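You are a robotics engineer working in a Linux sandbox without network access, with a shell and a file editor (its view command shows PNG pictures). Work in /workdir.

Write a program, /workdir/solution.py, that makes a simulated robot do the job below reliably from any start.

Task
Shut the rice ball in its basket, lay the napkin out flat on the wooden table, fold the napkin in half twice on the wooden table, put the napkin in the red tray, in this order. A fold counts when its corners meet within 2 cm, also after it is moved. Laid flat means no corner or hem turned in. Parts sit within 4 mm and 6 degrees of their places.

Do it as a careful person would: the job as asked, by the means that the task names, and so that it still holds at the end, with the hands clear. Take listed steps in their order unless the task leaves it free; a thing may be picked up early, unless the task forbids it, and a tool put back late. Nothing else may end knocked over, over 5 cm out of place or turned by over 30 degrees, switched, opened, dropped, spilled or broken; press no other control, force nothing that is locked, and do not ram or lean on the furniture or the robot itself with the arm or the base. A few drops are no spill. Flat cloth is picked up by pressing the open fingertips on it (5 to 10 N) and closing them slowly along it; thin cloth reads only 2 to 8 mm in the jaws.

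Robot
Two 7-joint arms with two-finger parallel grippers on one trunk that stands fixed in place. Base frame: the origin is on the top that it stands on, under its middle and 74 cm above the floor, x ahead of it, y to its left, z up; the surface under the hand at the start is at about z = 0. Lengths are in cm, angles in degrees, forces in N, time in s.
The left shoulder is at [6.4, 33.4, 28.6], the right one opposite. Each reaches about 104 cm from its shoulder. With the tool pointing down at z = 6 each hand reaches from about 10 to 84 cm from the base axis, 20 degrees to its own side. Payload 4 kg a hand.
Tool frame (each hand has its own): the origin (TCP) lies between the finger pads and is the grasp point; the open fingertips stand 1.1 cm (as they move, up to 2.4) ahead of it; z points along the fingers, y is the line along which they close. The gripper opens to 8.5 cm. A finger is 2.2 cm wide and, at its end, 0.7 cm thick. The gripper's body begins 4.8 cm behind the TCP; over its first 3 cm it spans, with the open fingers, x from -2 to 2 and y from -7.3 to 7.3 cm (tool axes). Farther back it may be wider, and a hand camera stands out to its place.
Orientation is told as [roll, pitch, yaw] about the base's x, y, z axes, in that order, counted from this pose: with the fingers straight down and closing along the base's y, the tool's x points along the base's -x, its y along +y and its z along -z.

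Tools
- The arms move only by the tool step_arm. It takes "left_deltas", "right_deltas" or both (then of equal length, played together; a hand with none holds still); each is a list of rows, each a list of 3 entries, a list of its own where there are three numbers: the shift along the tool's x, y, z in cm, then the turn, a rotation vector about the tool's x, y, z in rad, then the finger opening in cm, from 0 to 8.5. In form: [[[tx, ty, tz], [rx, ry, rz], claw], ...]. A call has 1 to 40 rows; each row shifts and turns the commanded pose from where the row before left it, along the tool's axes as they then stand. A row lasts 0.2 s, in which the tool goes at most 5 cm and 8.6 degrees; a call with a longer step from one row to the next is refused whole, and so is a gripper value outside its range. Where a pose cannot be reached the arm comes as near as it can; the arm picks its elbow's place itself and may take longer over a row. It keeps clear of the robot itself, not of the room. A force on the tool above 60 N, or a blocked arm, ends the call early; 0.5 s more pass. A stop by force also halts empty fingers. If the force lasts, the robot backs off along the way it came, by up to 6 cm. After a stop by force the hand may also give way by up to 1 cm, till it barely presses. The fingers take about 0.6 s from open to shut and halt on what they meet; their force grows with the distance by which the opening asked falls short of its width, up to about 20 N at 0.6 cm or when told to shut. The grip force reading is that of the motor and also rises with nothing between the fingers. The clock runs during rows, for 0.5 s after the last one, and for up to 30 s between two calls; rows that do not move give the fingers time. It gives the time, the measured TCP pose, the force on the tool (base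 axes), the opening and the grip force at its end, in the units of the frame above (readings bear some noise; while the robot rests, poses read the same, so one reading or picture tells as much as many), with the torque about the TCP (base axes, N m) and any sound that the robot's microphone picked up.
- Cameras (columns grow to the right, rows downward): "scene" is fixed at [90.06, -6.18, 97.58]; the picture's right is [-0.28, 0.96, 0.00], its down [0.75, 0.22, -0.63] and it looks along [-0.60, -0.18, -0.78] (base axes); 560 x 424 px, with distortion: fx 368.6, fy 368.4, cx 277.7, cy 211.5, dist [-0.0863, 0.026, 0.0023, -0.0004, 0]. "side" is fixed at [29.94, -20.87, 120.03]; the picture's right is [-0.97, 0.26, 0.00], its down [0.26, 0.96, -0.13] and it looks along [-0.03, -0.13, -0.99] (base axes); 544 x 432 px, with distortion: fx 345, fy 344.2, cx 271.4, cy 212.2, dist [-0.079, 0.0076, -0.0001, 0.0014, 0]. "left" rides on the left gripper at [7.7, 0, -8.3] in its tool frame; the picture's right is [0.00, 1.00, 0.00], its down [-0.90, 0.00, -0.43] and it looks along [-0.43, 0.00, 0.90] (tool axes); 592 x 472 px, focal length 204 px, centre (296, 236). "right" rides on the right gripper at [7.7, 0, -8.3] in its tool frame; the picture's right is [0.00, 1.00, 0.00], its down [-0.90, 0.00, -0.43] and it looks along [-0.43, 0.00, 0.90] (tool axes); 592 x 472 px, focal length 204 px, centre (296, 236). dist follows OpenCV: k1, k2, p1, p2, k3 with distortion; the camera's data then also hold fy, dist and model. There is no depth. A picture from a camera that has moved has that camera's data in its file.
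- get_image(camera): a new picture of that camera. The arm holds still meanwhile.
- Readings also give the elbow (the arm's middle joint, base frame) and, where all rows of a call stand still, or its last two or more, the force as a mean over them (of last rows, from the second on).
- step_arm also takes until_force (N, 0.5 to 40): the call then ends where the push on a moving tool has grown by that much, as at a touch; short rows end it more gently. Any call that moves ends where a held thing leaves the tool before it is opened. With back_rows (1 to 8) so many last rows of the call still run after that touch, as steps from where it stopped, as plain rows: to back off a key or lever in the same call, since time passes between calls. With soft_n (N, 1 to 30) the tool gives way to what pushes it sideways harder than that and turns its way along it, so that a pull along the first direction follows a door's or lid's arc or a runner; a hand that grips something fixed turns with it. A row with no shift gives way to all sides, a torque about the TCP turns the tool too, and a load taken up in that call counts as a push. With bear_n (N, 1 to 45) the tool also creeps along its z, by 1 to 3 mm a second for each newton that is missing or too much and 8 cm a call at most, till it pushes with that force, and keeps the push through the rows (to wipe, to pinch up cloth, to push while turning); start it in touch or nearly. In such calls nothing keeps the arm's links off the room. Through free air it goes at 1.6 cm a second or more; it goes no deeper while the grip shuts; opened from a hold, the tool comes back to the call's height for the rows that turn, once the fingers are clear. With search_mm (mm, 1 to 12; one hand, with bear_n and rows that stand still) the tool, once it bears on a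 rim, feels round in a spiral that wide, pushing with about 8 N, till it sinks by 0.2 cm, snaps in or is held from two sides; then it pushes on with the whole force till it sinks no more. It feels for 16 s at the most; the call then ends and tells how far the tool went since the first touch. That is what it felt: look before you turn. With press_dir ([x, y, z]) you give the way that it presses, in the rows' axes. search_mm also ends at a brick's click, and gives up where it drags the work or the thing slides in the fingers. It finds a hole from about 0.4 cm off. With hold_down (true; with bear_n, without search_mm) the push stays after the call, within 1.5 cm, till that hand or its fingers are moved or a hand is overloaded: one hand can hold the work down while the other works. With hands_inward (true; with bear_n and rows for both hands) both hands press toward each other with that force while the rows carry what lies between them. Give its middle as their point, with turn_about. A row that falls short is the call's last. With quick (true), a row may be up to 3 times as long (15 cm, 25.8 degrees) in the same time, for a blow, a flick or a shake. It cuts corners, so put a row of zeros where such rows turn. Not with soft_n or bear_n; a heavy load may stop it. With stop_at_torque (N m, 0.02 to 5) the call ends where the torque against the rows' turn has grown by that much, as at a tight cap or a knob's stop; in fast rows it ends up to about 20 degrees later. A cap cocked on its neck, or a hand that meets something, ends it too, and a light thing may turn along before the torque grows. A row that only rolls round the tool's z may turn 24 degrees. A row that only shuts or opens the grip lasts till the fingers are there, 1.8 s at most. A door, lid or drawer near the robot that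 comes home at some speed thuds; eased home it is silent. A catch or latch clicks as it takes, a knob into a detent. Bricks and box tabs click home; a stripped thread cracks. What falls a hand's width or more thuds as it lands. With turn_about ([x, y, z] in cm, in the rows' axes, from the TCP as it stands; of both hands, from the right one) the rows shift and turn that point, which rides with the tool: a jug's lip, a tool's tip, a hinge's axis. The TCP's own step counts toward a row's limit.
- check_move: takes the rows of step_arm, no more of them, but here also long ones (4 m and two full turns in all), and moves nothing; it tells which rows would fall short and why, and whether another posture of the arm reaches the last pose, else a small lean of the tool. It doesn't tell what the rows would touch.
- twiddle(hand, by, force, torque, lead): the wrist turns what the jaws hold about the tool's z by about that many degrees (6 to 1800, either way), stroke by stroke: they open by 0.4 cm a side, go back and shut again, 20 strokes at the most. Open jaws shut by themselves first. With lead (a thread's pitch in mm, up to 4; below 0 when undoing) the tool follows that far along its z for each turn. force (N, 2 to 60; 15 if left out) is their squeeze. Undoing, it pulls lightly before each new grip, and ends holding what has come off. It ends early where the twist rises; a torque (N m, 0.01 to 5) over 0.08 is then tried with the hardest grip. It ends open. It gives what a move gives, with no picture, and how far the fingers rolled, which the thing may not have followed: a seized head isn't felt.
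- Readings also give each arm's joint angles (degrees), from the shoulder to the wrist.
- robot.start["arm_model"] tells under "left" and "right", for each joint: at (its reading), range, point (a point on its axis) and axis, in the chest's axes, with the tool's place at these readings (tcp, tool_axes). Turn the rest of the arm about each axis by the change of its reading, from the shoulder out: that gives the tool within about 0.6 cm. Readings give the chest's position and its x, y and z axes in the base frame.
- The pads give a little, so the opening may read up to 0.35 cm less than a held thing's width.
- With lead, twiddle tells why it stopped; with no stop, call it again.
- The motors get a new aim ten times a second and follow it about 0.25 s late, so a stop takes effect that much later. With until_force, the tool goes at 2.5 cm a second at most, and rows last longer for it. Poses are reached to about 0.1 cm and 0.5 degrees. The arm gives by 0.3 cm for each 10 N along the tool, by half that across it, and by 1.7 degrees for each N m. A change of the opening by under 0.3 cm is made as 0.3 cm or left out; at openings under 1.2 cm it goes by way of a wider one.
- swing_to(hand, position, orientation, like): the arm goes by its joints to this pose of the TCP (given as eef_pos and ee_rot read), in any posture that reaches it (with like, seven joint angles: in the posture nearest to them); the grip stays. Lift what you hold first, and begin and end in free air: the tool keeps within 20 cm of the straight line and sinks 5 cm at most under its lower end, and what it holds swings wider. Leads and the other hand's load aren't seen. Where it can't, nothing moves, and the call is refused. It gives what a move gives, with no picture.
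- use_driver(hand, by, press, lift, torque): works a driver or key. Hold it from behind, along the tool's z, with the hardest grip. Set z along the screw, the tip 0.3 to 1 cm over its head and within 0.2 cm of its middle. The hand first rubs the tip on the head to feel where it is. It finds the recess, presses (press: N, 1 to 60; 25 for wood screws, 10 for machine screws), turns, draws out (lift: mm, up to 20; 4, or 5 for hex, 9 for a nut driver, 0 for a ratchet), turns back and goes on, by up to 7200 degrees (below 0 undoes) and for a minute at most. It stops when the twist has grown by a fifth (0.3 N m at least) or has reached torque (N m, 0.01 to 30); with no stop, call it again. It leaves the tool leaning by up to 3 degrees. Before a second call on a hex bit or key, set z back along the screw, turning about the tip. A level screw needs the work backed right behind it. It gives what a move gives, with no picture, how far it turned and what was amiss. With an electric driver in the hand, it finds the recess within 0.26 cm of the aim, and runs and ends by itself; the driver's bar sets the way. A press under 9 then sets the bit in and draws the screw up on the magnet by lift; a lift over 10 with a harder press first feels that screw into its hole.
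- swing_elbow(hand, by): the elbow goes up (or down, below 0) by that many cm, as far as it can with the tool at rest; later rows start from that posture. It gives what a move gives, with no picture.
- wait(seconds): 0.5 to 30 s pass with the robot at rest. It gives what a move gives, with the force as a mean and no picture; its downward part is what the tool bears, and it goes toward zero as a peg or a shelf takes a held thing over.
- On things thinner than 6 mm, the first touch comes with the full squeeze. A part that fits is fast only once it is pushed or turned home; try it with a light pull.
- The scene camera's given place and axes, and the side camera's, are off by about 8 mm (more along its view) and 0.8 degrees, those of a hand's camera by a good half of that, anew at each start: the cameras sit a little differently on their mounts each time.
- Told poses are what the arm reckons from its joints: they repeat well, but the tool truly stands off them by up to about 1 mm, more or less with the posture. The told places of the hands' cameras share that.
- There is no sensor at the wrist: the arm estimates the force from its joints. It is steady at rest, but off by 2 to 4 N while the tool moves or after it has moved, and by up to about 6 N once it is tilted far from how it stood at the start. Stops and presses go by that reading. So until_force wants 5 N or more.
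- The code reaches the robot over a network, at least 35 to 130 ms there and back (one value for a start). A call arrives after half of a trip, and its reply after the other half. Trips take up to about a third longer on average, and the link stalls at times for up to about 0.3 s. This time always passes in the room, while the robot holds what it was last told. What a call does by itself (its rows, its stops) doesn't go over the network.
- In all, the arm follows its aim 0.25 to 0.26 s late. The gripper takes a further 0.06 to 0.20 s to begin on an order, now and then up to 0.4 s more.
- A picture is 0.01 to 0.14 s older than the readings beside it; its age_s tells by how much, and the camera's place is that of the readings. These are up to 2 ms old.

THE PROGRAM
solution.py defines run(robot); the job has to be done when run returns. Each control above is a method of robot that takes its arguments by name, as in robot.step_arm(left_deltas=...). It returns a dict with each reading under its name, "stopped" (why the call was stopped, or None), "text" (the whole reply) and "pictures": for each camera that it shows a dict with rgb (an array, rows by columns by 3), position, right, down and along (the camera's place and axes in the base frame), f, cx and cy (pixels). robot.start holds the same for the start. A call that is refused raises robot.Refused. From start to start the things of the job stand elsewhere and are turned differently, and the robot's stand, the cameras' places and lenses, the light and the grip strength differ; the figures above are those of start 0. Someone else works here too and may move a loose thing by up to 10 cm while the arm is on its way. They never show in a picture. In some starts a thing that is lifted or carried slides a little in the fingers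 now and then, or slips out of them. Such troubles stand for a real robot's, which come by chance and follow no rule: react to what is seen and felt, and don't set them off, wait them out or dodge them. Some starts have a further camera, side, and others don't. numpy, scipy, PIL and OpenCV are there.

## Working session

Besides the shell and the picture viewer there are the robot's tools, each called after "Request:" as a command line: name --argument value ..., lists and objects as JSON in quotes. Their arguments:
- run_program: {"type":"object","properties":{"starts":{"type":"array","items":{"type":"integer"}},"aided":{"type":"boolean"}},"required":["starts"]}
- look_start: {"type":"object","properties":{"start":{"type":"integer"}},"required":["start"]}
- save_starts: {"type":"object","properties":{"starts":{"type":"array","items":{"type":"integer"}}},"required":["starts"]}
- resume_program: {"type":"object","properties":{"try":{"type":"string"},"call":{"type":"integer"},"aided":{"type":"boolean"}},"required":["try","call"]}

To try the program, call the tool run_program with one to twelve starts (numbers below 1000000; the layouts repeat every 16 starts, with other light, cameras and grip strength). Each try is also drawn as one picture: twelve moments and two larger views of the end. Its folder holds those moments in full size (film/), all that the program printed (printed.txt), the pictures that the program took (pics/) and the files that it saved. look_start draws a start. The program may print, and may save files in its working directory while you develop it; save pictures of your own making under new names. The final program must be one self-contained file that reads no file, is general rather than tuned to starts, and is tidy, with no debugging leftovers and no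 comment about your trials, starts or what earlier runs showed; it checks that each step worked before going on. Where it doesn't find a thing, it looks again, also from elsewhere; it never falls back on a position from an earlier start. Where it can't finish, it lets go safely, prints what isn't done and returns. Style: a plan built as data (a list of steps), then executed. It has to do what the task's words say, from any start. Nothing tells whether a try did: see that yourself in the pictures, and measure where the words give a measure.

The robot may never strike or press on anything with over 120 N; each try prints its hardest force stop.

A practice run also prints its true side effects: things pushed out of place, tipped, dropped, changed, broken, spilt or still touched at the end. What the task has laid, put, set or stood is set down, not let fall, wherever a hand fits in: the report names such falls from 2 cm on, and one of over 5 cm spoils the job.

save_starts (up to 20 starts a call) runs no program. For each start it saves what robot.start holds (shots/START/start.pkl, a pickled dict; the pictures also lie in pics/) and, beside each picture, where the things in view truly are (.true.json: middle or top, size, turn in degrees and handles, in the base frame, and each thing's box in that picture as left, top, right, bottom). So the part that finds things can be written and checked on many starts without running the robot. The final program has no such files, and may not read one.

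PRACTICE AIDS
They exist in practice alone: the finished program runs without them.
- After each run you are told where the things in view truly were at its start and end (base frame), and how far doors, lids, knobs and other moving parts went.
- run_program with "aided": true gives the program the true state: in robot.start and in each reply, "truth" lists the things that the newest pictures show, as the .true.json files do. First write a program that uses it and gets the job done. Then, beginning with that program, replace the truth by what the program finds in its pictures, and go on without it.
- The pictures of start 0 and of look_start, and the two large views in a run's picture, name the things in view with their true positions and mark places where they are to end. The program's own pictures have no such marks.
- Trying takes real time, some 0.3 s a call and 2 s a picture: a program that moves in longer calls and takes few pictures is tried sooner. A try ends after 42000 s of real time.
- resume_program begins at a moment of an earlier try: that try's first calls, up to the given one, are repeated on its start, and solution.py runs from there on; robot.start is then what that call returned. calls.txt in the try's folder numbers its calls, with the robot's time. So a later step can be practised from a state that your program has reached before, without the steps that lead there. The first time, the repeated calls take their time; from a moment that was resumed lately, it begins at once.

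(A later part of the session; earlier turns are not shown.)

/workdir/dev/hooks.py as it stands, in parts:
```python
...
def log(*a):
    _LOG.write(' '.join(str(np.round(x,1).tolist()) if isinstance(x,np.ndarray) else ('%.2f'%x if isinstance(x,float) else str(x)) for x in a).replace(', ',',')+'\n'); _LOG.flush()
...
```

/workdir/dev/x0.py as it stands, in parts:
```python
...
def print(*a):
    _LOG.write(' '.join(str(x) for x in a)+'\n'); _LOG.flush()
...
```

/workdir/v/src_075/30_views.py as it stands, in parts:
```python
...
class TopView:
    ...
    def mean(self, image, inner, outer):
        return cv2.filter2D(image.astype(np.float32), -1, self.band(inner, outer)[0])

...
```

```bash
cd /workdir && ls runs/076_start207 | tail -30; ls runs/076_start207/film | head -20; cat dev/hooks.py | head -150
```

```text
p245_right.png
p249_left.json
p249_left.png
p259_left.json
p259_left.png
pics
printed.txt
solution.py
v03.png
v04.png
v05.png
v06.png
v07.png
v08.png
v09.png
v10.png
v11.png
v12.png
v13.png
v14.png
v15.png
v16.png
v17.png
v18.png
v19.png
v20.png
v21.png
v22.png
v23.png
v24.png
00_0s.png
01_29s.png
02_51s.png
03_74s.png
04_109s.png
05_139s.png
06_179s.png
07_228s.png
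08_287s.png
09_361s.png
10_449s.png
11_543s.png


# ---- dev overlay
import time as _time, json as _json, builtins as _b
_LOG=open('log.txt','a')
def log(*a):
    _LOG.write(' '.join(str(np.round(x,1).tolist()) if isinstance(x,np.ndarray) else ('%.2f'%x if isinstance(x,float) else str(x)) for x in a).replace(', ',',')+'\n'); _LOG.flush()
TRUTH={}
class Spy:
    def __init__(s,r):
        s.r=r; s.Refused=r.Refused; s.start=s.last=r.start; s.n=0; s.t0=_time.time(); s.keep(r.start)
    def keep(s,o):
        for x in o.get('truth') or []: TRUTH[x['name']]=x
    def __getattr__(s,name):
        f=getattr(s.r,name)
        def call(**kw):
            s.n+=1
            try: o=f(**kw)
            except s.Refused as e:
                log('#%d'%s.n,name,'REFUSED',str(e)[:200]); raise
            s.keep(o)
            if name=='get_image':
                p=o['pictures'][kw['camera']]
                cv2.imwrite('p%03d_%s.png'%(s.n,kw['camera']),p['rgb'][...,::-1])
                _json.dump({'cam':{k:(v.tolist() if isinstance(v,np.ndarray) else v) for k,v in p.items() if k!='rgb'},'truth':TRUTH,'state':{k:v for k,v in getattr(s,'last',s.start).items() if k.startswith(('left_','right_'))}},open('p%03d_%s.json'%(s.n,kw['camera']),'w'))
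                log('#%d'%s.n,'pic',kw['camera'])
            elif name!='check_move':
                s.last=o
                hs=[h for h in HANDS if h+'_deltas' in kw or kw.get('hand')==h]
                extra=[l for l in o['text'].split('\n') if not l.startswith(('left_','right_','chest','time_s','left joints','right joints'))]
                log('#%d t=%.1f %s'%(s.n,o['time_s'],name[:5]),*['%s %s %s g%.2f/%.0f F%s el%s j7=%.0f'%(h[0].upper(),np.round(o[h+'_eef_pos'],1).tolist(),np.round(o[h+'_ee_rot']).astype(int).tolist(),o[h+'_finger_gap'],o[h+'_grasp_force'],np.round(o[h+'_force']).astype(int).tolist(),np.round(o[h+'_elbow']).astype(int).tolist(),o[h+'_joint angles'][6]) for h in hs],'!! '+' / '.join(extra)[:260] if extra else '')
            return o
        return call
def nap(tag=''):
    n=TRUTH.get('napkin')
    if n: log('   NAP',tag,n['own_corners'],n['lies_open'],'top',n['top_z'])
def own(): return np.array(TRUTH['napkin']['own_corners'],float) if 'napkin' in TRUTH else np.zeros((4,3))
LAY=[[42.8, -52.2], [45.5, -45.8], [43.6, -55.7], [45.6, -49.8], [45.1, -48.1], [50.1, -52.0], [46.8, -57.5], [46.9, -50.3], [43.1, -49.0], [47.6, -50.3], [46.6, -53.7], [43.1, -51.7], [50.1, -47.3], [44.1, -49.5], [44.6, -47.0], [50.4, -50.7]]
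def layout():
    return int(np.argmin(np.linalg.norm(np.array(LAY)-TRUTH['rice basket']['centre'][:2],axis=1)))
def mismatch(tag):
    if 'napkin' in TRUTH:
        oc=own(); log('   MISS',tag,sorted(round(dist(oc[i],oc[j]),1) for i in range(4) for j in range(i)),'top',TRUTH['napkin']['top_z'],'open',TRUTH['napkin']['lies_open'])
SHOWN=[0]
def show(cl):
    SHOWN[0]+=1; nap('v%02d'%SHOWN[0])
    if cl is not None: cv2.imwrite('v%02d.png'%SHOWN[0],draw(cl,own() if 'napkin' in TRUTH else np.zeros((0,3))))
def resumed(robot):
    robot=Spy(robot); job=Job(robot); T=TRUTH; job.rig.picture('scene'); tb=T['wooden table']['top']
    job.table=Table(tb[0]+39.85,tb[1]+69.5); job.tray=job.tray_home=Tray(np.array(T['red tray']['centre'][:2]),wrap(T['red tray']['yaw'],90))
    job.rig.mounts={h:np.array(m) for h,m in MOUNTS[layout()].items()}; job.places['napkin']=C()
    return job
def stack(tag):
    if 'napkin' not in TRUTH: return
    c=own(); m=np.median(c[:,:2],0)
    log('   ST',tag,'%.1f/%.1f'%(max(dist(a,b) for a in c for b in c),max(dist(a[:2],b[:2]) for a in c for b in c)),' '.join('(%.1f %.1f|%.1f)'%(*(p[:2]-m),p[2]) for p in c),'o%.2f t%.1f'%(TRUTH['napkin']['lies_open'],TRUTH['napkin']['top_z']))
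def truth_of(name): return np.array(TRUTH.get({'rice ball':'sticky rice ball','lid':'woven lid','basket':'rice basket'}[name],{}).get('centre',[0,0])[:2])
def C(): return np.array(TRUTH['napkin']['centre'][:2])
def rel(rig,tag):
    if 'napkin' not in TRUTH: return
    c=own(); out=[]
    for h in HANDS:
        at=rig.pose(h)
        for i in range(4):
            if dist(c[i],at.tips)<7: out.append('%s c%d %s'%(h[0],i,np.round((c[i]-at.tips)@at.axes,1).tolist()))
    log('   MARK rel',tag,*out)
def corner_truth(p):
    c=own(); return np.array([np.r_[x[:2]-p,x[2]] for x in c if dist(x[:2],p)<6])
```

```bash
cd /workdir && F=""; for s in 200 202 205 207 203 201 196 206; do n=$(grep -A4 "ST tray" runs/076_start$s/log.txt | tail -20 | head -0); f=$(awk '/ST tray/{g=1} g&&/ pic /{gsub("#","",$1); printf "p%03d_%s.png\n",$1,$3; exit}' runs/076_start$s/log.txt); F="$F runs/076_start$s/$f"; done; echo $F; python3 - <<EOF
import cv2,numpy as np
fs="$F".split()
ts=[]
for f in fs:
    im=cv2.imread(f); h,w=im.shape[:2]
    c=im[h//2-120:h//2+120,w//2-120:w//2+120]
    c=cv2.resize(c,(480,480),interpolation=cv2.INTER_CUBIC); cv2.putText(c,f[14:17],(5,20),0,0.7,(0,255,0),2); ts.append(c)
cv2.imwrite('v/m.png',np.vstack([np.hstack(ts[:4]),np.hstack(ts[4:])]))
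EOF
for s in 200 202 205 207 196 206; do echo == $s; grep -E "MARK rel" runs/076_start$s/log.txt | tail -2 | cut -c1-220; done
```

```text
runs/076_start200/p232_right.png runs/076_start202/p223_right.png runs/076_start205/p296_right.png runs/076_start207/p245_right.png runs/076_start203/p241_right.png runs/076_start201/p369_right.png runs/076_start196/p234_right.png runs/076_start206/p272_right.png
== 200
   MARK rel held l c0 [0.5,-0.0,-3.2] l c1 [0.1,0.2,-2.4] l c2 [-0.2,0.1,-2.8] l c3 [0.2,0.0,-2.1]
   MARK rel down l c0 [0.7,-0.0,-3.2] l c1 [0.3,0.1,-2.3] l c2 [0.0,0.1,-2.8] l c3 [0.2,0.0,-2.1]
== 202
   MARK rel held l c0 [-0.1,0.1,-1.6] l c1 [-1.1,0.1,-2.0] l c2 [-0.9,-0.0,-2.4] l c3 [-0.4,-0.1,-2.5]
   MARK rel down l c0 [-0.1,0.1,-1.7] l c1 [-1.1,0.1,-2.0] l c2 [-1.0,-0.0,-2.4] l c3 [-0.4,-0.1,-2.5]
== 205
   MARK rel held l c0 [0.2,-0.1,-2.8] l c1 [-0.5,-0.2,-1.8] l c2 [-0.7,-0.1,-2.1] l c3 [-0.2,-0.0,-2.4]
   MARK rel down l c0 [0.2,0.0,-2.9] l c1 [-0.5,-0.1,-1.7] l c2 [-0.7,-0.1,-2.0] l c3 [-0.2,-0.1,-2.3]
== 207
   MARK rel held l c0 [-0.5,0.0,-2.5] l c1 [-0.1,0.1,-2.8] l c2 [0.2,0.1,-3.1] l c3 [-0.5,-0.1,-1.8]
   MARK rel down l c0 [-0.5,0.0,-2.5] l c1 [-0.1,0.1,-2.8] l c2 [0.3,0.0,-3.2] l c3 [-0.6,-0.1,-1.7]
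== 196
   MARK rel held l c0 [-0.3,0.1,-2.2] l c1 [-0.0,0.0,-2.5] l c2 [-0.3,-0.1,-2.2] l c3 [0.2,0.1,-2.3]
   MARK rel down l c0 [0.3,0.1,-2.2] l c1 [0.7,0.1,-2.3] l c2 [0.1,0.1,-2.2] l c3 [0.7,0.2,-2.3]
== 206
   MARK rel held l c0 [0.1,0.1,-3.1] l c1 [-0.5,-0.1,-2.2] l c2 [-0.4,-0.1,-2.3] l c3 [0.4,0.2,-2.8]
   MARK rel down l c0 [0.7,0.0,-2.8] l c1 [-0.2,-0.0,-2.2] l c2 [-0.5,-0.2,-2.2] l c3 [0.6,0.1,-2.7]
```

View /workdir/v/m.png

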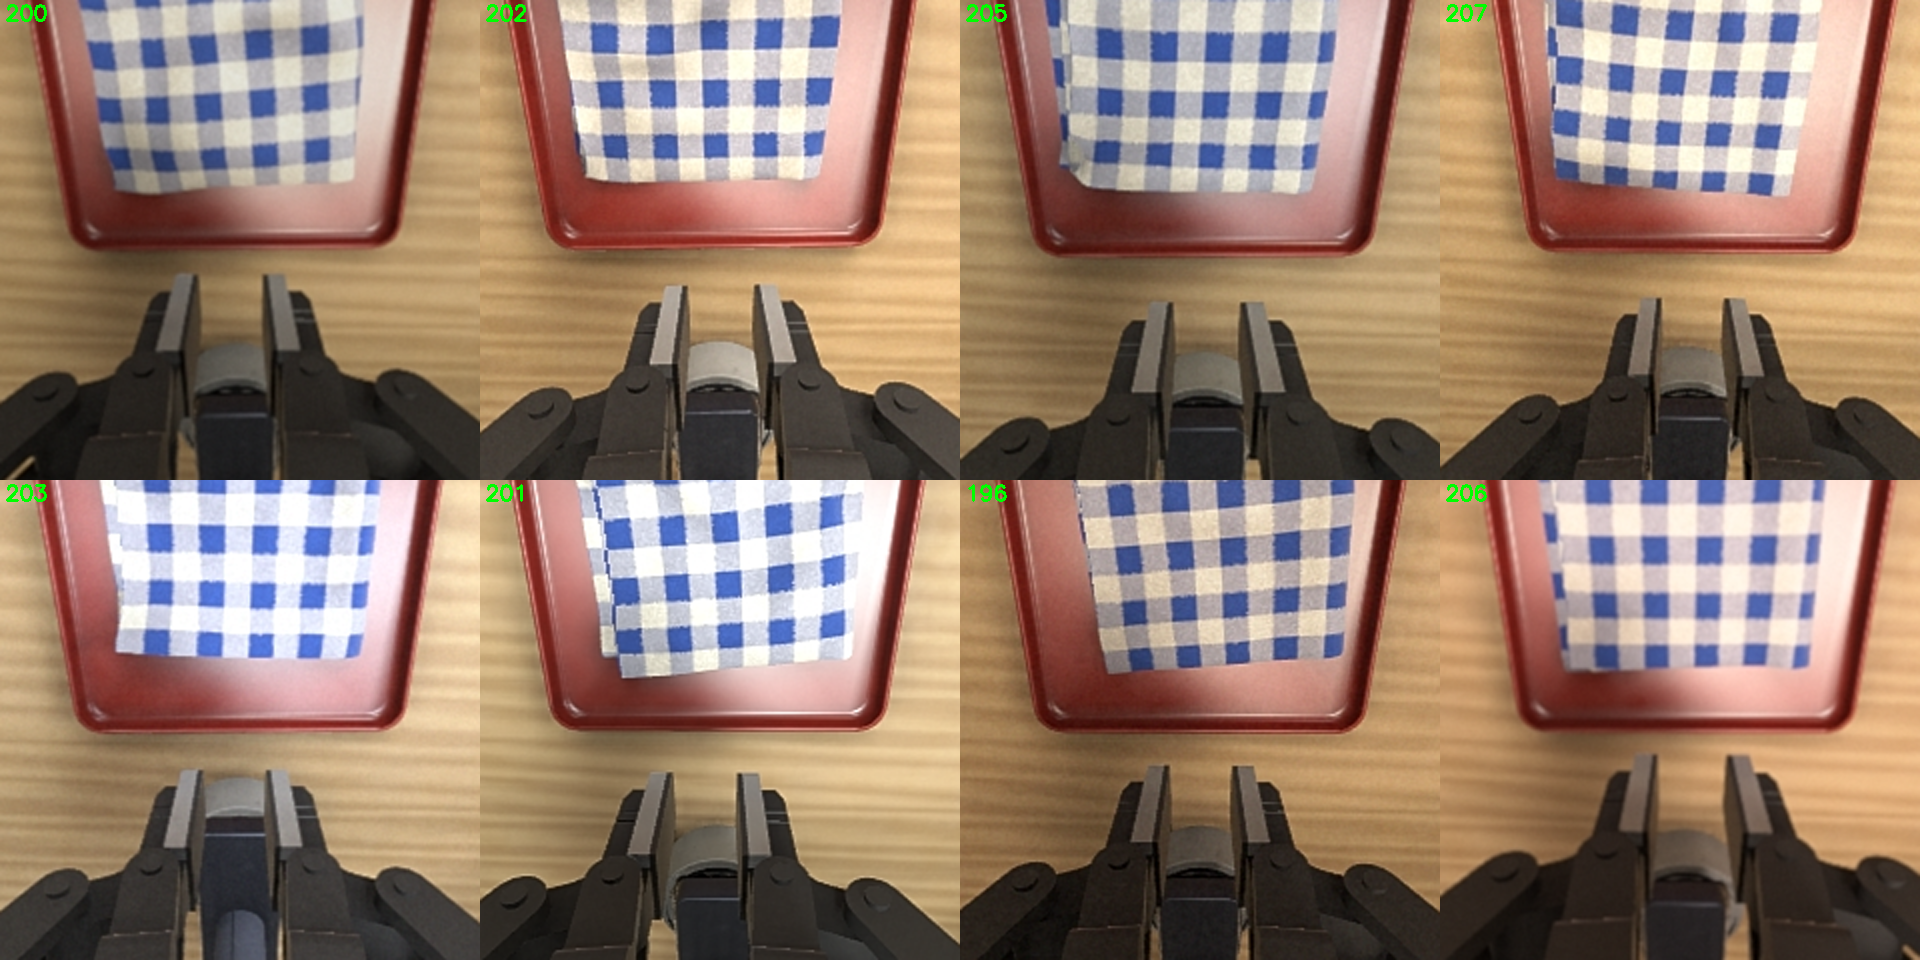

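```bash
cd /workdir && ls runs/076_start205 | grep -v "^p[0-9]" | grep -v "^v[0-9]"; tail -22 runs/076_start205/log.txt | cut -c1-230; grep -n "ST hung" runs/076_start205/log.txt
```

```text
calls.txt
film
film.png
log.txt
pics
printed.txt
solution.py
#295 t=615.8 step_ R [20.5,-0.0,21.4] [0,3,180] g1.96/0 F[1,1,-1] el[10,-25,70] j7=-71 
#296 pic right
   NAP v30 [[36.2,9.3,0.8],[37.3,7.4,0.8],[37.4,7.9,0.7],[37.1,8.8,0.7]] 0.25 top 3.60
   SQUARE 20
STEP put_in_tray True t=616 call 296
#297 t=620.8 swing R [37.0,-36.0,24.0] [0,0,-180] g1.96/0 F[0,1,-1] el[10,-34,70] j7=6 
#298 t=621.6 step_ R [37.0,-36.0,24.0] [0,0,180] g1.96/0 F[0,0,0] el[10,-34,71] j7=6 
#299 t=625.8 step_ L [29.2,-6.0,29.2] [0,5,-180] g1.96/0 F[0,0,0] el[18,23,68] j7=-74 
#300 pic left
   TRAY [27.7,-0.1] 0.00 [27.5,-0.1,1.0] 90.00
#301 t=628.0 step_ L [27.8,-12.6,6.6] [0,0,-180] g3.16/0 F[0,-1,-1] el[26,11,58] j7=-84 
#302 t=629.9 step_ L [27.7,-12.4,3.4] [0,0,180] g3.16/0 F[0,0,0] el[27,10,57] j7=-85 
#303 t=631.2 step_ L [27.7,-12.4,3.4] [0,0,180] g0.40/37 F[0,0,0] el[26,10,57] j7=-85 
#304 t=633.1 step_ L [37.7,-10.2,3.4] [0,0,-170] g0.40/36 F[0,-1,0] el[31,12,55] j7=-82 
#305 t=634.1 step_ L [37.7,-10.2,3.4] [0,0,-170] g2.48/0 F[0,0,-1] el[31,12,55] j7=-82 
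#306 t=635.8 step_ L [37.6,-10.3,12.4] [0,0,-170] g2.48/0 F[1,0,-1] el[28,15,60] j7=-79 
#307 t=638.1 step_ L [30.6,-4.2,29.1] [0,5,-180] g2.48/0 F[1,-1,-1] el[18,24,68] j7=-72 
#308 pic left
   TRAY [35.2,1.7] 9.92 [35.2,1.9,1.0] 100.00
STEP return_tray True t=638 call 308
#309 t=640.8 step_ L [37.0,27.0,23.9] [0,0,180] g2.48/0 F[0,-2,0] el[11,34,70] j7=-13 R [37.0,-36.0,24.0] [0,0,-180] g1.96/0 F[1,2,0] el[10,-34,70] j7=7 
END t=641 real 1494.76
474:   ST hung 1.2/1.1 (0.2 0.6|21.7) (-0.2 -0.4|21.4) (-0.1 -0.2|21.7) (0.1 0.2|21.5) o0.06 t22.1
```

```bash
cd /workdir && cat src/10_geometry.py src/20_rig.py
```

```text
from collections import namedtuple

import cv2
import numpy as np
from scipy.ndimage import gaussian_filter1d, maximum_filter1d
from scipy.optimize import least_squares
from scipy.spatial.transform import Rotation

# ---------------------------------------------------------------- geometry

HANDS = ("left", "right")
SIDE = {"left": 1, "right": -1}
OTHER = {"left": "right", "right": "left"}
TOOL_DOWN = np.diag([-1.0, 1.0, -1.0])
CAMERA_ON_TOOL = np.array([7.7, 0.0, -8.3])
WRIST_TO_TCP = 31.0
SHUT_TIP = 2.45          # how far the shut fingertips stand ahead of the TCP
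FINGER_WIDTH = 2.2
FINGER_THICKNESS = 0.7
FINGERTIP_EDGES = np.array([[-1.1, 0.0, 1.1], [0.96, 0.0, 1.1]])     # of the open jaws, far from the camera and near it


class Failed(Exception):
    """A step cannot be finished."""


def unit(v):
    v = np.asarray(v, float)
    return v / (np.linalg.norm(v) + 1e-12)


def dist(a, b):
    return float(np.linalg.norm(np.asarray(a, float) - np.asarray(b, float)))


def heading(v):
    return float(np.degrees(np.arctan2(v[1], v[0])))


def toward(degrees):
    return np.array([np.cos(np.radians(degrees)), np.sin(np.radians(degrees))])


def left_of(v):
    return np.array([-v[1], v[0]])


def cross(a, b):
    return a[..., 0] * b[..., 1] - a[..., 1] * b[..., 0]


def wrap(angle, period=360.0):
    return (angle + period / 2) % period - period / 2


class Pose(namedtuple("Pose", "p yaw lean")):
    """TCP place, heading, and the fingers' lean as a level vector in degrees."""

    @property
    def tilt(self):
        return Rotation.from_rotvec([self.lean[1], -self.lean[0], 0.0], degrees=True)

    @property
    def axes(self):
        return (self.tilt * Rotation.from_euler("z", self.yaw, degrees=True)).as_matrix() @ TOOL_DOWN

    @property
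    def camera(self):
        return self.p + self.axes @ CAMERA_ON_TOOL

    @property
    def tips(self):
        return self.p + self.axes[:, 2] * SHUT_TIP

    def shifted(self, xy=(0.0, 0.0), z=0.0):
        return self._replace(p=self.p + np.r_[xy, z])

    def at_height(self, z):
        return self._replace(p=np.r_[self.p[:2], z])


def pose(xy, z, yaw, lean=(0.0, 0.0)):
    return Pose(np.r_[np.asarray(xy, float)[:2], z], float(yaw), np.asarray(lean, float))


def tip_pose(xy, height, yaw, lean=(0.0, 0.0)):
    """The pose that has the shut fingertips over xy, that high above the table."""
    at = pose(xy, height, yaw, lean)
    edge = FINGER_WIDTH / 2 * abs(at.axes[2, 0]) + FINGER_THICKNESS * abs(at.axes[2, 1])
    return at._replace(p=at.p - at.axes[:, 2] * SHUT_TIP + [0.0, 0.0, edge])


# ---------------------------------------------------------------- the arms

class Arm:
    """Kinematics of one arm, from the model that the robot reports."""

    def __init__(self, start, hand):
        model = start["arm_model"][hand]
        origin, frame = np.array(start["chest position"]), np.array(start["chest axes"])
        self.zero = np.array(model["at"], float)
        self.points = origin + np.array(model["point"]) @ frame
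        self.axes = np.array([unit(a) for a in np.array(model["axis"]) @ frame])
        self.tcp = origin + np.array(model["tcp"]) @ frame
        self.tool = (np.array(model["tool_axes"]) @ frame).T
        self.base = self.points[0, :2]
        self.shoulder = np.r_[self.base, self.points[1, 2]]

    def forward(self, joints):
        turn, shift = np.eye(3), np.zeros(3)
        steps = Rotation.from_rotvec(self.axes * (joints - self.zero)[:, None], degrees=True)
        for step, point in zip(steps.as_matrix(), self.points):
            shift = shift + turn @ (point - step @ point)
            turn = turn @ step
        return turn @ self.tcp + shift, turn @ self.tool

    def bearing(self, p):
        return heading(np.asarray(p)[:2] - self.base)

    def elbow(self, at):
        """The wrist's and the elbow's place for a pose, with the elbow straight above the line to the wrist."""
        wrist = at.p - at.axes[:, 2] * WRIST_TO_TCP
        out = wrist - self.shoulder
        far, upper, fore = np.linalg.norm(out), dist(*self.points[[1, 3]]), dist(*self.points[[3, 5]])
        rise = np.arcsin(out[2] / far) + np.arccos(np.clip((upper ** 2 + far ** 2 - fore ** 2) / (2 * upper * far), -1, 1))
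        return wrist, self.shoulder + upper * np.r_[unit(out[:2]) * np.cos(rise), np.sin(rise)]

    def stop(self, at):
        """The heading at which the last joint would stand at its stop."""
        wrist, elbow = self.elbow(at)
        out = unit(wrist[:2] - self.base)
        forearm = np.r_[out * max((wrist - elbow)[:2] @ out, 10.0), wrist[2] - elbow[2]]
        return heading(out) + wrap(heading(at.tilt.inv().apply(forearm)) - heading(out))

    def unwind(self, at):
        """The same pose, its heading counted within the range of the last joint."""
        stop = self.stop(at)
        return at._replace(yaw=stop + (at.yaw - stop) % 360.0)

    def wrist_room(self, at):
        """Degrees left before the last joint's stop; the heading is taken as it is counted."""
        return 175.0 - abs(at.yaw - self.stop(at) - 180.0)

    def cramped(self, at):
        """Whether the wrist is too near the shoulder, or the elbow swings out toward the walls behind and on the left."""
        wrist, elbow = self.elbow(at)
        reach = (elbow - self.shoulder)[:2] @ unit(wrist[:2] - self.base)
        return dist(wrist, self.shoulder) < 25.5 or reach < -9.0 or elbow[1] > abs(self.base[1]) + 1.5

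    def posture(self, at, near, swivel):
        """Joint angles for a pose, near the given ones, with the third joint at that swivel."""
        goal = at.axes

        def miss(free):
            p, axes = self.forward(np.insert(free, 2, swivel))
            return np.r_[p - at.p, 20.0 * Rotation.from_matrix(axes @ goal.T).as_rotvec()]

        return np.insert(least_squares(miss, np.delete(near, 2), max_nfev=30).x, 2, swivel)

    def upright_posture(self, at):
        """Joint angles for a pose with the elbow straight above the line to the hand."""
        at, sense = self.unwind(at), self.axes[0, 2]
        near = [sense * self.bearing(at.p), 25.0, 0.0, 95.0, 0.0, 60.0, sense * (at.yaw - self.stop(at) - 180.0)]
        return self.posture(at, near, 0.0)


class Rig:
    """Moves the hands through poses in the base frame and keeps the last readings."""

    def __init__(self, robot):
        self.robot = robot
        self.state = robot.start
        self.arms = {h: Arm(robot.start, h) for h in HANDS}
        self.asked = {h: min(8.5, self.gap(h)) if self.gap(h) > 1.0 else 0.0 for h in HANDS}
        self.mounts = {h: np.zeros(3) for h in HANDS}

    def gap(self, hand):
        return self.state[hand + "_finger_gap"]

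    def force(self, hand):
        return np.array(self.state.get(hand + "_mean force", self.state[hand + "_force"]))

    def pose(self, hand):
        turn = Rotation.from_euler("xyz", self.state[hand + "_ee_rot"], degrees=True)
        down = turn.apply([0.0, 0.0, -1.0])
        lean = unit(down[:2]) * np.degrees(np.arccos(np.clip(-down[2], -1.0, 1.0)))
        level = Rotation.from_rotvec([lean[1], -lean[0], 0.0], degrees=True).inv() * turn
        at = Pose(np.array(self.state[hand + "_eef_pos"], float), heading(level.apply([1, 0, 0])), lean)
        arm = self.arms[hand]
        counted = arm.stop(at) + 180.0 + arm.axes[0, 2] * self.state[hand + "_joint angles"][6]
        return at._replace(yaw=counted + wrap(at.yaw - counted))

    def picture(self, camera):
        picture = self.robot.get_image(camera=camera)["pictures"][camera]
        if camera not in HANDS: return picture  #DEV
        return dict(remounted(picture, self.mounts[camera]), gap=self.gap(camera))

    def wait(self, seconds):
        self.state = self.robot.wait(seconds=seconds)

    def play(self, rows, **options):
        """Runs rows for one or both hands; tells whether they ran without a stop."""
        count = len(next(iter(rows.values())))
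        for i in range(0, count, 40):
            part = {h + "_deltas": r[i:i + 40] for h, r in rows.items()}
            self.state = self.robot.step_arm(**part, **options)
            if self.state["stopped"]:
                return False
        return True

    def fingers(self, hands, gaps, drifts=None, **options):
        """Steps the fingers through the given openings; a hand with a drift moves that far in step with them."""
        rows = {}
        for hand in hands:
            shares = np.diff([self.asked[hand], *gaps]) / (gaps[-1] - self.asked[hand] or 1.0)
            shift = np.r_[(drifts or {}).get(hand, np.zeros(2)), 0.0][:3] @ self.pose(hand).axes
            rows[hand] = [[(share * shift).tolist(), [0.0] * 3, float(gap)] for share, gap in zip(shares, gaps)]
            self.asked[hand] = float(gaps[-1])
        return self.play(rows, **options)

    def rows(self, ways, speed):
        """Rows along waypoints, in step for all hands given and eased at both ends."""
        knots = {h: np.array([np.r_[w.p, w.yaw, w.lean] for w in [self.pose(h), *map(self.arms[h].unwind, way)]])
                 for h, way in ways.items()}
        legs = 1e-3
        for k in knots.values():
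            d = np.diff(k, axis=0)
            shift = np.linalg.norm(d[:, :3], axis=1) / speed
            coupling = np.sqrt(1.0 + np.radians(np.linalg.norm(k[:, 4:], axis=1).max()) / 2)
            turn = np.linalg.norm(d[:, 3:], axis=1) * coupling / 8.3
            legs = np.maximum(legs, np.maximum(shift, turn))
        marks = np.r_[0.0, np.cumsum(legs)]
        count = 1
        while True:
            pace = np.minimum(np.minimum(np.arange(count), np.arange(count)[::-1]) + 1, 3) / 3.0
            if pace.sum() >= marks[-1]:
                break
            count += 1
        along = np.r_[0.0, np.cumsum(pace)] / pace.sum() * marks[-1]
        rows = {}
        for hand, k in knots.items():
            line = np.array([np.interp(along, marks, column) for column in k.T]).T
            poses = [Pose(v[:3], v[3], v[4:]) for v in line]
            rows[hand] = [[(a.axes.T @ (b.p - a.p)).tolist(),
                           Rotation.from_matrix(a.axes.T @ b.axes).as_rotvec().tolist(),
                           self.asked[hand]] for a, b in zip(poses, poses[1:])]
        return rows

    def arrived(self, hand, goal):
        now = self.pose(hand)
        return dist(now.p, goal.p) < 1.0 and np.trace(now.axes.T @ goal.axes) > 2.99

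    def sweep(self, ways, speed=4.0, gap=None, **options):
        """Moves through waypoints (speed in cm a row); tells whether the hands arrived."""
        if gap is not None:
            self.asked.update({h: float(gap) for h in ways})
        self.play(self.rows(ways, speed), **options)
        return all(self.arrived(h, way[-1]) for h, way in ways.items())

    def go(self, hand, *way, **options):
        return self.sweep({hand: way}, **options)

    def elbow_sag(self, hand):
        """How far the elbow stands off the upright plane through shoulder and wrist."""
        arm, now = self.arms[hand], self.pose(hand)
        out = unit((now.p - now.axes[:, 2] * WRIST_TO_TCP)[:2] - arm.base)
        return abs(cross(out, np.array(self.state[hand + "_elbow"][:2]) - arm.base))

    def raise_elbow(self, hand):
        if self.elbow_sag(hand) > 7.0:
            self.state = self.robot.swing_elbow(hand=hand, by=20.0)

    def swing(self, hand, at, joints):
        """Takes the arm by its joints to a pose in that posture; tells whether it could."""
        turn = Rotation.from_matrix(at.axes @ TOOL_DOWN).as_euler("xyz", degrees=True)
        try:
            self.state = self.robot.swing_to(hand=hand, position=at.p.tolist(), orientation=turn.tolist(), like=joints.tolist())
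        except self.robot.Refused:
            return False
        return True

    def tuck_elbow(self, hand):
        """Swivels the elbow inward, ahead of a move that lets it drift outward."""
        at = self.pose(hand)
        self.swing(hand, at, self.arms[hand].posture(at, self.state[hand + "_joint angles"], 20.0))

    def plain_way(self, hand, goal):
        """Whether the hand can go straight to the pose with no risk of the elbow drifting aside."""
        arm, now = self.arms[hand], self.pose(hand)
        swing = wrap(arm.bearing(goal.p) - arm.bearing(now.p))
        return abs(swing) < 60.0 and abs(goal.yaw - now.yaw - swing) < 100.0 and self.elbow_sag(hand) < 8.0

    def travel(self, hand, goal, gap=None, over=14.0):
        """Takes an empty hand to a pose through free air, with its elbow upright."""
        arm, now = self.arms[hand], self.pose(hand)
        goal = arm.unwind(goal)
        top = goal.at_height(max(goal.p[2], over))
        way = [now.at_height(over)] if now.p[2] < over - 1.0 else []
        if not self.plain_way(hand, goal):
            if way:
                self.go(hand, *way)
            way = []
            if not self.swing(hand, top, arm.upright_posture(top)):
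                self.raise_elbow(hand)
        return self.go(hand, *way, top, goal, speed=4.8, gap=gap)

    def travel_all(self, goals, gap=None, over=10.0):
        """Takes empty hands to their poses: together where the way is plain, else one after the other."""
        goals = {h: self.arms[h].unwind(g) for h, g in goals.items()}
        if len(goals) > 1 and all(self.plain_way(h, g) for h, g in goals.items()):
            ways = {h: [at.at_height(max(over, at.p[2])) for at in (self.pose(h), g)] + [g] for h, g in goals.items()}
            if self.sweep(ways, 4.8, gap=gap):
                return True
        order = sorted(goals, key=lambda h: -min(dist(self.pose(other).p[:2], goals[h].p[:2]) for other in HANDS if other != h))
        late = [h for h in order if not self.travel(h, goals[h], gap=gap, over=over)]
        return all([self.travel(h, goals[h], gap=gap, over=over) for h in late])

    def rise(self, hands, by=9.0):
        self.sweep({h: [self.pose(h).shifted(z=by)] for h in hands})

    def pick_yaw(self, hand, xy, yaw, turn=0.0, later=()):
        """The heading or its opposite, whichever leaves the wrist room, also after a turn at the later places."""
        arm, now = self.arms[hand], self.pose(hand).yaw

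        def worth(choice):
            first = arm.unwind(pose(xy, 5.0, choice))
            rooms = [arm.wrist_room(at) for at in [first] + [pose(place, 5.0, first.yaw + turn) for place in later]]
            return min(*rooms, 45.0) - 0.05 * abs(first.yaw - now), first.yaw

        return max(worth(yaw), worth(yaw + 180.0))[1]

    def reachable(self, hand, xy, height, yaw, level=True):
        """A fingertip pose that leans, if need be, to keep the wrist off the arm's own column.

        With level, it leans only so that both open fingertips stay equally high; else the fingers point backward.
        """
        arm = self.arms[hand]
        way = toward(yaw) * np.sign((arm.base - np.asarray(xy)[:2]) @ toward(yaw)) if level else toward(180.0)
        for lean in range(0, 31, 2):
            at = tip_pose(xy, height, yaw, way * lean)
            if not arm.cramped(at):
                break
        return at

    def free_yaw(self, hand, xy, multiple=1):
        """The heading nearest to the present one that leaves the wrist room over xy."""
        arm, now = self.arms[hand], self.pose(hand).yaw
        free = [yaw for yaw in range(-180, 541, multiple) if arm.wrist_room(pose(xy, 5.0, yaw)) > 35.0]
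        return min(free, key=lambda yaw: abs(yaw - now))

    def look_pose(self, hand, xy, height, yaw=None, lean=3.0):
        """The pose that has the hand's camera at that height over xy, or as little beyond it as the arm needs."""
        arm, yaw = self.arms[hand], self.free_yaw(hand, xy) if yaw is None else yaw
        at = pose(xy, height, yaw, -lean * toward(yaw))
        at = at._replace(p=at.p - at.axes @ CAMERA_ON_TOOL)
        further = [at.shifted(step * unit(xy - arm.base + (5.0, 0.0))) for step in range(25)]
        return next((at for at in further if not arm.cramped(at)), further[0])
```

```bash
cd /workdir && F=""; for s in 200 202 205 207 203 201; do f=$(awk '/ST tray/{g=1} g&&/ pic /{gsub("#","",$1); printf "p%03d_%s.png\n",$1,$3; exit}' runs/076_start$s/log.txt); F="$F runs/076_start$s/$f"; done; python3 - <<EOF
import cv2,numpy as np
fs="$F".split()
ts=[]
for f in fs:
    im=cv2.imread(f); h,w=im.shape[:2]
    c=im[40:240,w//2-100:w//2+100]
    c=cv2.resize(c,(520,520),interpolation=cv2.INTER_CUBIC); cv2.putText(c,f[14:17],(5,20),0,0.7,(0,255,0),2); ts.append(c)
cv2.imwrite('v/m.png',np.vstack([np.hstack(ts[:3]),np.hstack(ts[3:])]))
EOF
sed -n '/ST hung/,/ST tray/p' runs/076_start205/log.txt | cut -c1-250
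```

```text
   ST hung 1.2/1.1 (0.2 0.6|21.7) (-0.2 -0.4|21.4) (-0.1 -0.2|21.7) (0.1 0.2|21.5) o0.06 t22.1
   MARK held [0.28,0.36]
#289 t=600.8 step_ L [35.8,7.5,3.8] [-40,0,-12] g0.28/39 F[1,-6,4] el[34,19,57] j7=-99 R [35.7,-7.4,3.8] [40,0,13] g0.40/11 F[0,6,0] el[34,-24,58] j7=-102 
   ST down 1.4/1.1 (-0.4 0.6|4.2) (0.1 -0.4|3.4) (0.3 -0.2|3.6) (-0.1 0.1|3.8) o0.23 t4.2
   MARK rel down l c0 [0.2,0.0,-2.9] l c1 [-0.5,-0.1,-1.7] l c2 [-0.7,-0.1,-2.0] l c3 [-0.2,-0.1,-2.3]
#290 t=603.2 step_ L [35.9,7.6,4.2] [-40,0,-11] g1.96/0 F[0,-2,1] el[33,19,58] j7=-101 R [35.7,-7.6,4.2] [40,0,12] g1.96/0 F[1,2,-2] el[34,-24,59] j7=-103 
#291 t=606.2 step_ L [35.8,12.4,14.4] [-40,0,-12] g1.96/0 F[1,-1,1] el[25,24,65] j7=-117 R [35.7,-12.3,14.5] [40,0,12] g1.96/0 F[2,2,-2] el[25,-28,66] j7=-120 
   ST free 2.2/2.2 (-1.0 0.9|0.8) (0.1 -1.0|0.8) (0.2 -0.5|0.7) (-0.1 0.4|0.7) o0.25 t3.6
   MARK abs [[36.2,9.3,0.8],[37.3,7.4,0.8],[37.4,7.9,0.7],[37.1,8.8,0.7]]
   ST tray 2.2/2.2 (-1.0 0.9|0.8) (0.1 -1.0|0.8) (0.2 -0.5|0.7) (-0.1 0.4|0.7) o0.25 t3.6
```

View /workdir/v/m.png

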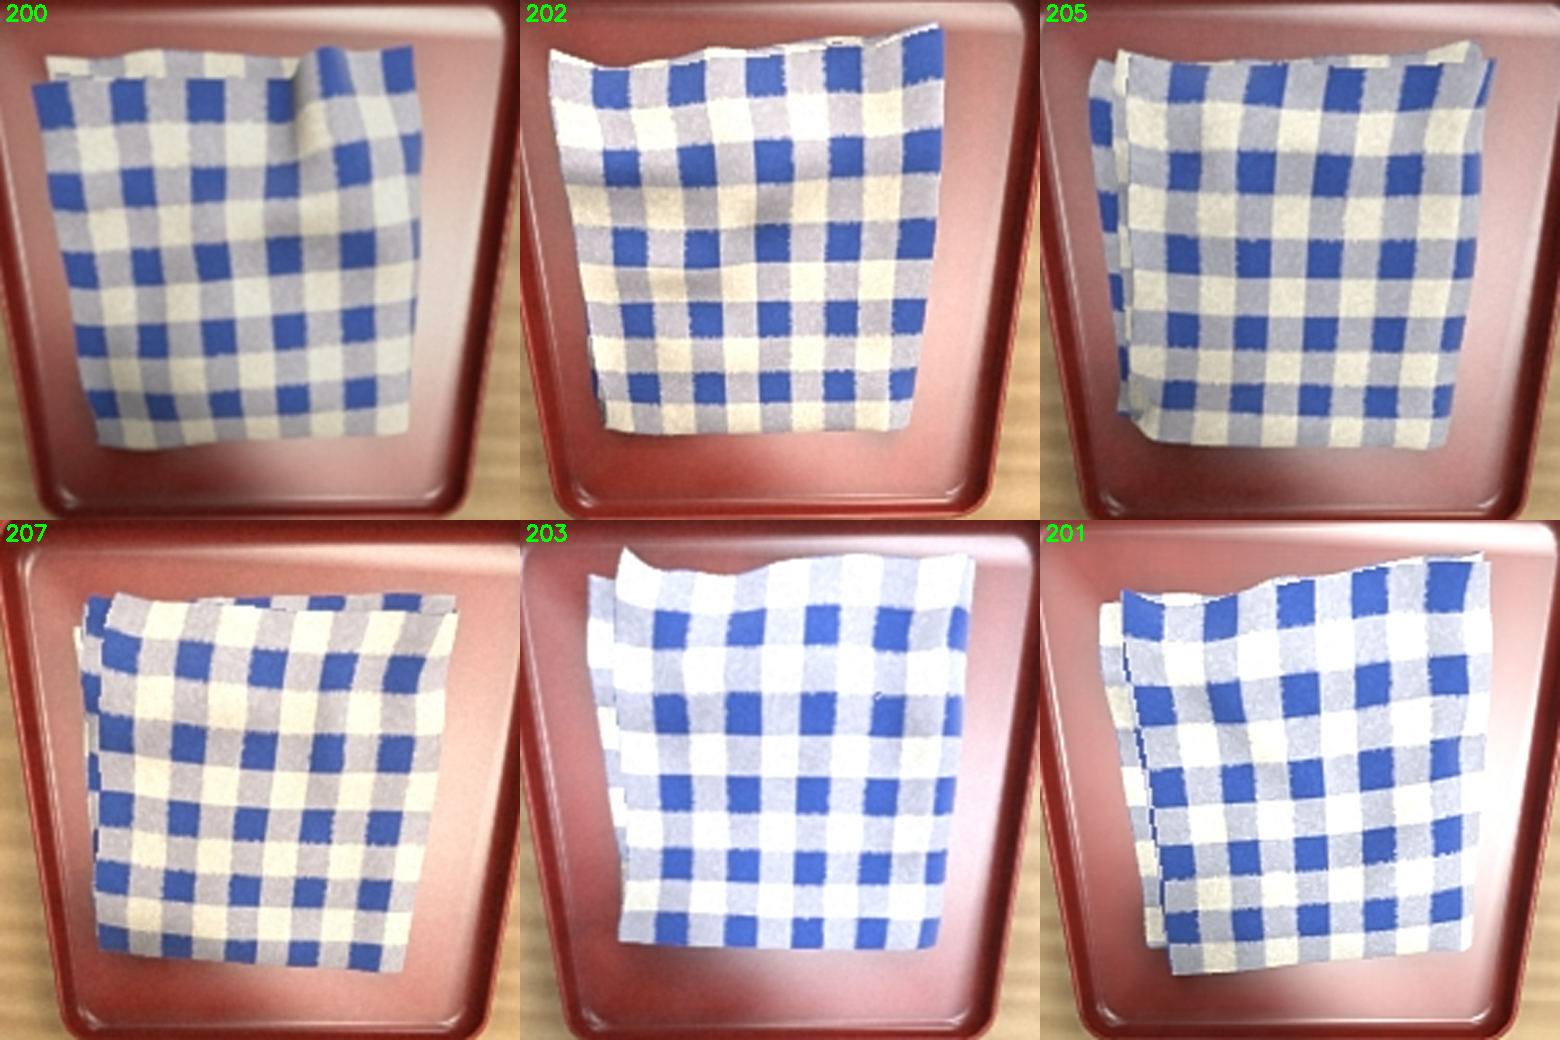

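```bash
cd /workdir && cat dev/t31.py; cat > dev/t40.py <<'EOF'
import sys,glob,re,numpy as np,ast
rows=[]
for run in sys.argv[1:]:
  for d in sorted(glob.glob('runs/%s_start*'%run)):
    try: L=open(d+'/log.txt').read().split('\n')
    except: continue
    nap=None; order=None; st={}
    for l in L:
        m=re.search(r'NAP \S* (\[\[.*\]\])',l)
        if m: nap=np.array(ast.literal_eval(m.group(1)))
        if 'HOVER left' in l and nap is not None:
            c=nap[:,:2]-nap[:,:2].mean(0)
            order=[int(np.argmax(c@w)) for w in ((-1,-1),(-1,1),(1,1),(1,-1))]; st={}
        m=re.search(r'ST (\w+) \S+ (.*) o',l)
        if m and order:
            p=np.array([[float(x) for x in re.split(r'[ |]',t)] for t in re.findall(r'\(([^)]*)\)',m.group(2))])[order]
            k=m.group(1)
            if k=='free' and 'shoved' not in st: st['table']=np.c_[p[:,1],-p[:,0],p[:,2]]
            elif k=='shoved':
                if 'shoved' not in st: st['shoved']=p
                st['edge']=p
            elif k in('hung','tray'): st[k]=p
            elif k=='down' and 'hung' in st: st['down']=p
            if k=='tray' and 'table' in st: rows.append((d[-3:],dict(st)))
sp=lambda p:max(np.linalg.norm(a-b) for a in p for b in p)
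for n,s in rows: print(n,' '.join('%s %.1f'%(k,sp(s[k])) for k in('table','shoved','edge','hung','down','tray')),'  tray',' '.join('(%.1f %.1f %.1f)'%tuple(x) for x in s['tray']-np.r_[s['tray'][:,:2].mean(0),0]))
good=[s for n,s in rows if sp(s['table'])<2.1]
np.set_printoptions(precision=2,suppress=True,linewidth=200)
for k in('table','shoved','tray'):
    a=np.array([s[k]-np.r_[s[k][:,:2].mean(0),0] for s in good]); print(k,len(a),'mean',a.mean(0).tolist().__repr__()[:0],a.mean(0).ravel(),'\n   sd',a.std(0).ravel())
a=np.array([(s['tray']-s['table'])-np.r_[(s['tray']-s['table'])[:,:2].mean(0),0] for s in good]); print('change',a.mean(0).ravel(),'\n  sd',a.std(0).ravel())
EOF
python3 dev/t40.py 072 075 076
```

```text
"""bent corners when flat, by the layer that they become, and where they end"""
exec(open('/workdir/dev/off.py').read())
for run in sys.argv[1:]:
  for d in sorted(glob.glob('runs/%s_start*'%run)):
    flat=None; last=None; short=''
    for l in open(d+'/log.txt'):
        m=re.match(r'   NAP v\d+ (\[\[.*\]\])',l)
        if m: last=np.array(eval(m[1]))
        if 'SHORT' in l: short=l.split()[1]
        if l.startswith('STEP lay_out True'): flat=last; sh=short; strip=None
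        if l.startswith('STEP fold_once True'): strip=last
        if l.startswith('STEP check_folds') and flat is not None:
            fin=last; right=np.argsort(flat[:,1])[:2]; left=np.argsort(flat[:,1])[2:]
            order=[right[np.argmin(flat[right,0])],left[np.argmin(flat[left,0])],left[np.argmax(flat[left,0])],right[np.argmax(flat[right,0])]]
            med=np.median(fin[:,:2],0)
            print(d[-3:],' '.join('c%d z%.1f'%(i,flat[i,2]) for i in order),'| strip',' '.join('(%4.1f %4.1f z%.1f)'%(*(strip[a,:2]-strip[b,:2]),strip[b,2]) for a,b in ((order[0],order[1]),(order[3],order[2]))),'| end',' '.join('%.1f/z%.1f'%(dist(fin[i,:2],med),fin[i,2]) for i in order),'= %.1f'%max(dist(a,b) for a in fin for b in fin)); flat=None
174 table 2.4 shoved 2.8 edge 2.9 hung 2.5 down 2.5 tray 3.0   tray (0.0 1.0 0.7) (0.2 0.6 1.0) (0.6 0.2 1.2) (-0.8 -1.9 0.9)
175 table 1.4 shoved 1.2 edge 1.3 hung 1.4 down 1.1 tray 0.8   tray (-0.1 -0.5 0.5) (0.0 0.2 0.5) (0.0 -0.1 0.6) (0.0 0.3 0.7)
176 table 0.9 shoved 0.8 edge 0.7 hung 0.8 down 1.0 tray 0.4   tray (-0.1 0.1 0.7) (-0.1 0.1 0.8) (0.1 -0.0 0.9) (0.2 -0.1 0.9)
178 table 2.5 shoved 2.4 edge 2.6 hung 1.6 down 1.4 tray 2.0   tray (0.3 -0.2 1.1) (0.6 0.0 1.3) (0.1 0.8 1.0) (-0.9 -0.7 2.0)
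179 table 0.9 shoved 0.8 edge 0.9 hung 1.0 down 0.9 tray 1.1   tray (-0.8 -0.0 0.6) (0.2 -0.5 0.5) (0.2 0.4 0.5) (0.2 0.2 0.7)
182 table 0.8 shoved 0.8 edge 2.0 hung 0.5 down 0.4 tray 1.1   tray (0.1 0.2 0.5) (0.3 0.0 0.5) (-0.2 0.0 1.0) (-0.1 -0.2 1.5)
183 table 1.7 shoved 1.7 edge 2.3 hung 1.3 down 1.5 tray 1.6   tray (-0.4 0.6 0.5) (0.2 0.3 0.5) (-0.0 -0.3 1.4) (0.3 -0.6 1.3)
184 table 1.0 shoved 1.0 edge 0.8 hung 0.7 down 1.0 tray 1.4   tray (-0.7 0.2 0.9) (0.0 -0.2 1.3) (0.2 0.5 1.6) (0.5 -0.3 1.5)
185 table 1.4 shoved 1.3 edge 1.4 hung 1.1 down 1.0 tray 1.3   tray (0.0 0.5 0.5) (0.2 0.1 0.7) (-0.6 -0.4 1.3) (0.3 -0.1 1.6)
186 table 0.9 shoved 0.9 edge 1.4 hung 0.3 down 0.4 tray 0.9   tray (0.0 0.1 0.5) (0.0 0.3 0.6) (0.1 -0.1 0.8) (-0.1 -0.3 1.2)
187 table 1.9 shoved 1.7 edge 1.7 hung 1.9 down 1.7 tray 1.9   tray (0.3 -0.3 0.6) (0.7 -0.4 0.7) (-0.3 0.5 1.1) (-0.7 0.3 1.7)
188 table 2.1 shoved 1.4 edge 2.1 hung 1.8 down 1.7 tray 1.5   tray (0.4 -0.6 0.5) (0.4 -0.1 0.9) (-0.4 0.5 0.7) (-0.4 0.3 1.4)
189 table 0.7 shoved 0.7 edge 0.9 hung 0.7 down 0.8 tray 0.5   tray (-0.2 -0.1 0.5) (-0.1 0.1 0.7) (0.1 0.2 0.8) (0.2 -0.2 0.8)
190 table 3.2 shoved 3.1 edge 3.1 hung 2.6 down 2.6 tray 3.0   tray (-0.3 0.6 0.8) (0.9 0.7 1.1) (-1.1 -1.4 1.9) (0.5 0.2 1.6)
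191 table 1.9 shoved 1.9 edge 2.2 hung 1.4 down 1.5 tray 1.8   tray (-0.4 1.0 1.0) (-0.1 0.1 2.2) (0.2 -0.7 1.4) (0.2 -0.5 1.5)
192 table 1.6 shoved 1.7 edge 2.2 hung 0.9 down 1.2 tray 1.3   tray (0.0 0.5 0.6) (0.0 0.4 0.7) (-0.1 -0.0 1.4) (0.0 -0.8 1.2)
193 table 0.9 shoved 0.9 edge 1.9 hung 0.4 down 0.4 tray 0.8   tray (0.2 0.0 0.5) (0.1 -0.1 1.0) (-0.1 0.1 1.0) (-0.3 -0.2 1.1)
194 table 2.1 shoved 2.1 edge 2.2 hung 1.2 down 1.5 tray 2.2   tray (-0.0 0.5 0.7) (-0.3 0.6 1.0) (-0.1 0.3 0.9) (0.5 -1.3 1.9)
195 table 1.2 shoved 1.2 edge 1.8 hung 0.5 down 0.7 tray 0.9   tray (-0.4 0.1 0.5) (0.1 -0.1 0.6) (0.1 0.2 0.8) (0.1 -0.1 1.2)
196 table 0.9 shoved 0.8 edge 1.9 hung 0.5 down 0.6 tray 0.7   tray (0.1 0.1 0.5) (0.1 -0.1 0.8) (-0.1 0.2 1.0) (-0.0 -0.2 1.1)
197 table 1.3 shoved 1.4 edge 1.4 hung 1.5 down 1.3 tray 1.2   tray (-0.5 -0.2 0.5) (-0.0 -0.3 0.6) (-0.0 0.2 1.1) (0.6 0.2 1.1)
199 table 1.5 shoved 0.7 edge 1.1 hung 1.1 down 1.0 tray 0.9   tray (-0.4 -0.3 0.5) (0.0 0.3 1.0) (0.2 -0.2 0.9) (0.2 0.2 0.8)
200 table 1.3 shoved 1.2 edge 1.2 hung 1.3 down 1.2 tray 1.7   tray (0.3 -0.6 0.5) (0.4 -0.0 0.9) (-0.1 -0.2 0.9) (-0.6 0.8 1.0)
201 table 1.8 shoved 2.0 edge 2.6 hung 1.0 down 1.3 tray 1.9   tray (-0.4 0.6 0.5) (-0.0 0.6 0.8) (0.3 -0.5 1.3) (0.2 -0.8 1.7)
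202 table 0.9 shoved 0.9 edge 1.8 hung 1.0 down 1.0 tray 2.1   tray (-1.2 -0.1 0.5) (0.4 -0.1 0.7) (0.6 0.1 1.5) (0.2 0.1 1.7)
203 table 2.0 shoved 2.8 edge 2.9 hung 2.2 down 2.4 tray 3.1   tray (-1.0 0.6 0.5) (-0.8 0.4 1.1) (0.3 0.2 1.3) (1.4 -1.4 1.2)
204 table 2.1 shoved 2.3 edge 4.1 hung 2.3 down 2.3 tray 2.8   tray (-0.9 0.2 0.5) (0.7 0.4 1.5) (-0.5 -0.0 2.2) (0.7 -0.6 2.6)
205 table 1.4 shoved 1.4 edge 1.7 hung 1.1 down 1.4 tray 2.2   tray (-0.8 0.9 0.8) (0.1 0.5 0.7) (0.4 -0.5 0.7) (0.3 -0.9 0.8)
206 table 1.2 shoved 1.4 edge 1.2 hung 1.2 down 1.3 tray 1.3   tray (0.0 0.5 0.5) (-0.4 0.5 0.9) (0.1 -0.3 0.8) (0.2 -0.6 1.1)
207 table 1.8 shoved 1.8 edge 1.8 hung 1.4 down 1.7 tray 2.5   tray (-0.9 0.8 0.7) (0.1 0.3 0.5) (0.4 0.0 0.7) (0.4 -1.2 0.5)
table 25 mean  [-0.12  0.14  0.14  0.22 -0.02  0.4   0.11 -0.17  0.62 -0.21  0.05  0.84] 
   sd [0.27 0.43 0.09 0.24 0.3  0.29 0.27 0.32 0.32 0.25 0.45 0.41]
shoved 25 mean  [-0.18  0.21  0.15  0.17  0.03  0.36  0.09 -0.12  0.58 -0.07 -0.13  0.82] 
   sd [0.26 0.42 0.1  0.26 0.31 0.29 0.23 0.34 0.32 0.3  0.44 0.35]
tray 25 mean  [-0.27  0.17  0.58  0.08  0.08  0.81  0.06 -0.01  1.02  0.13 -0.25  1.17] 
   sd [0.43 0.45 0.14 0.28 0.28 0.35 0.26 0.31 0.3  0.39 0.51 0.34]
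change [-0.14  0.03  0.43 -0.15  0.1   0.41 -0.05  0.17  0.4   0.34 -0.29  0.33] 
  sd [0.33 0.16 0.11 0.17 0.16 0.17 0.17 0.14 0.27 0.31 0.25 0.36]
```

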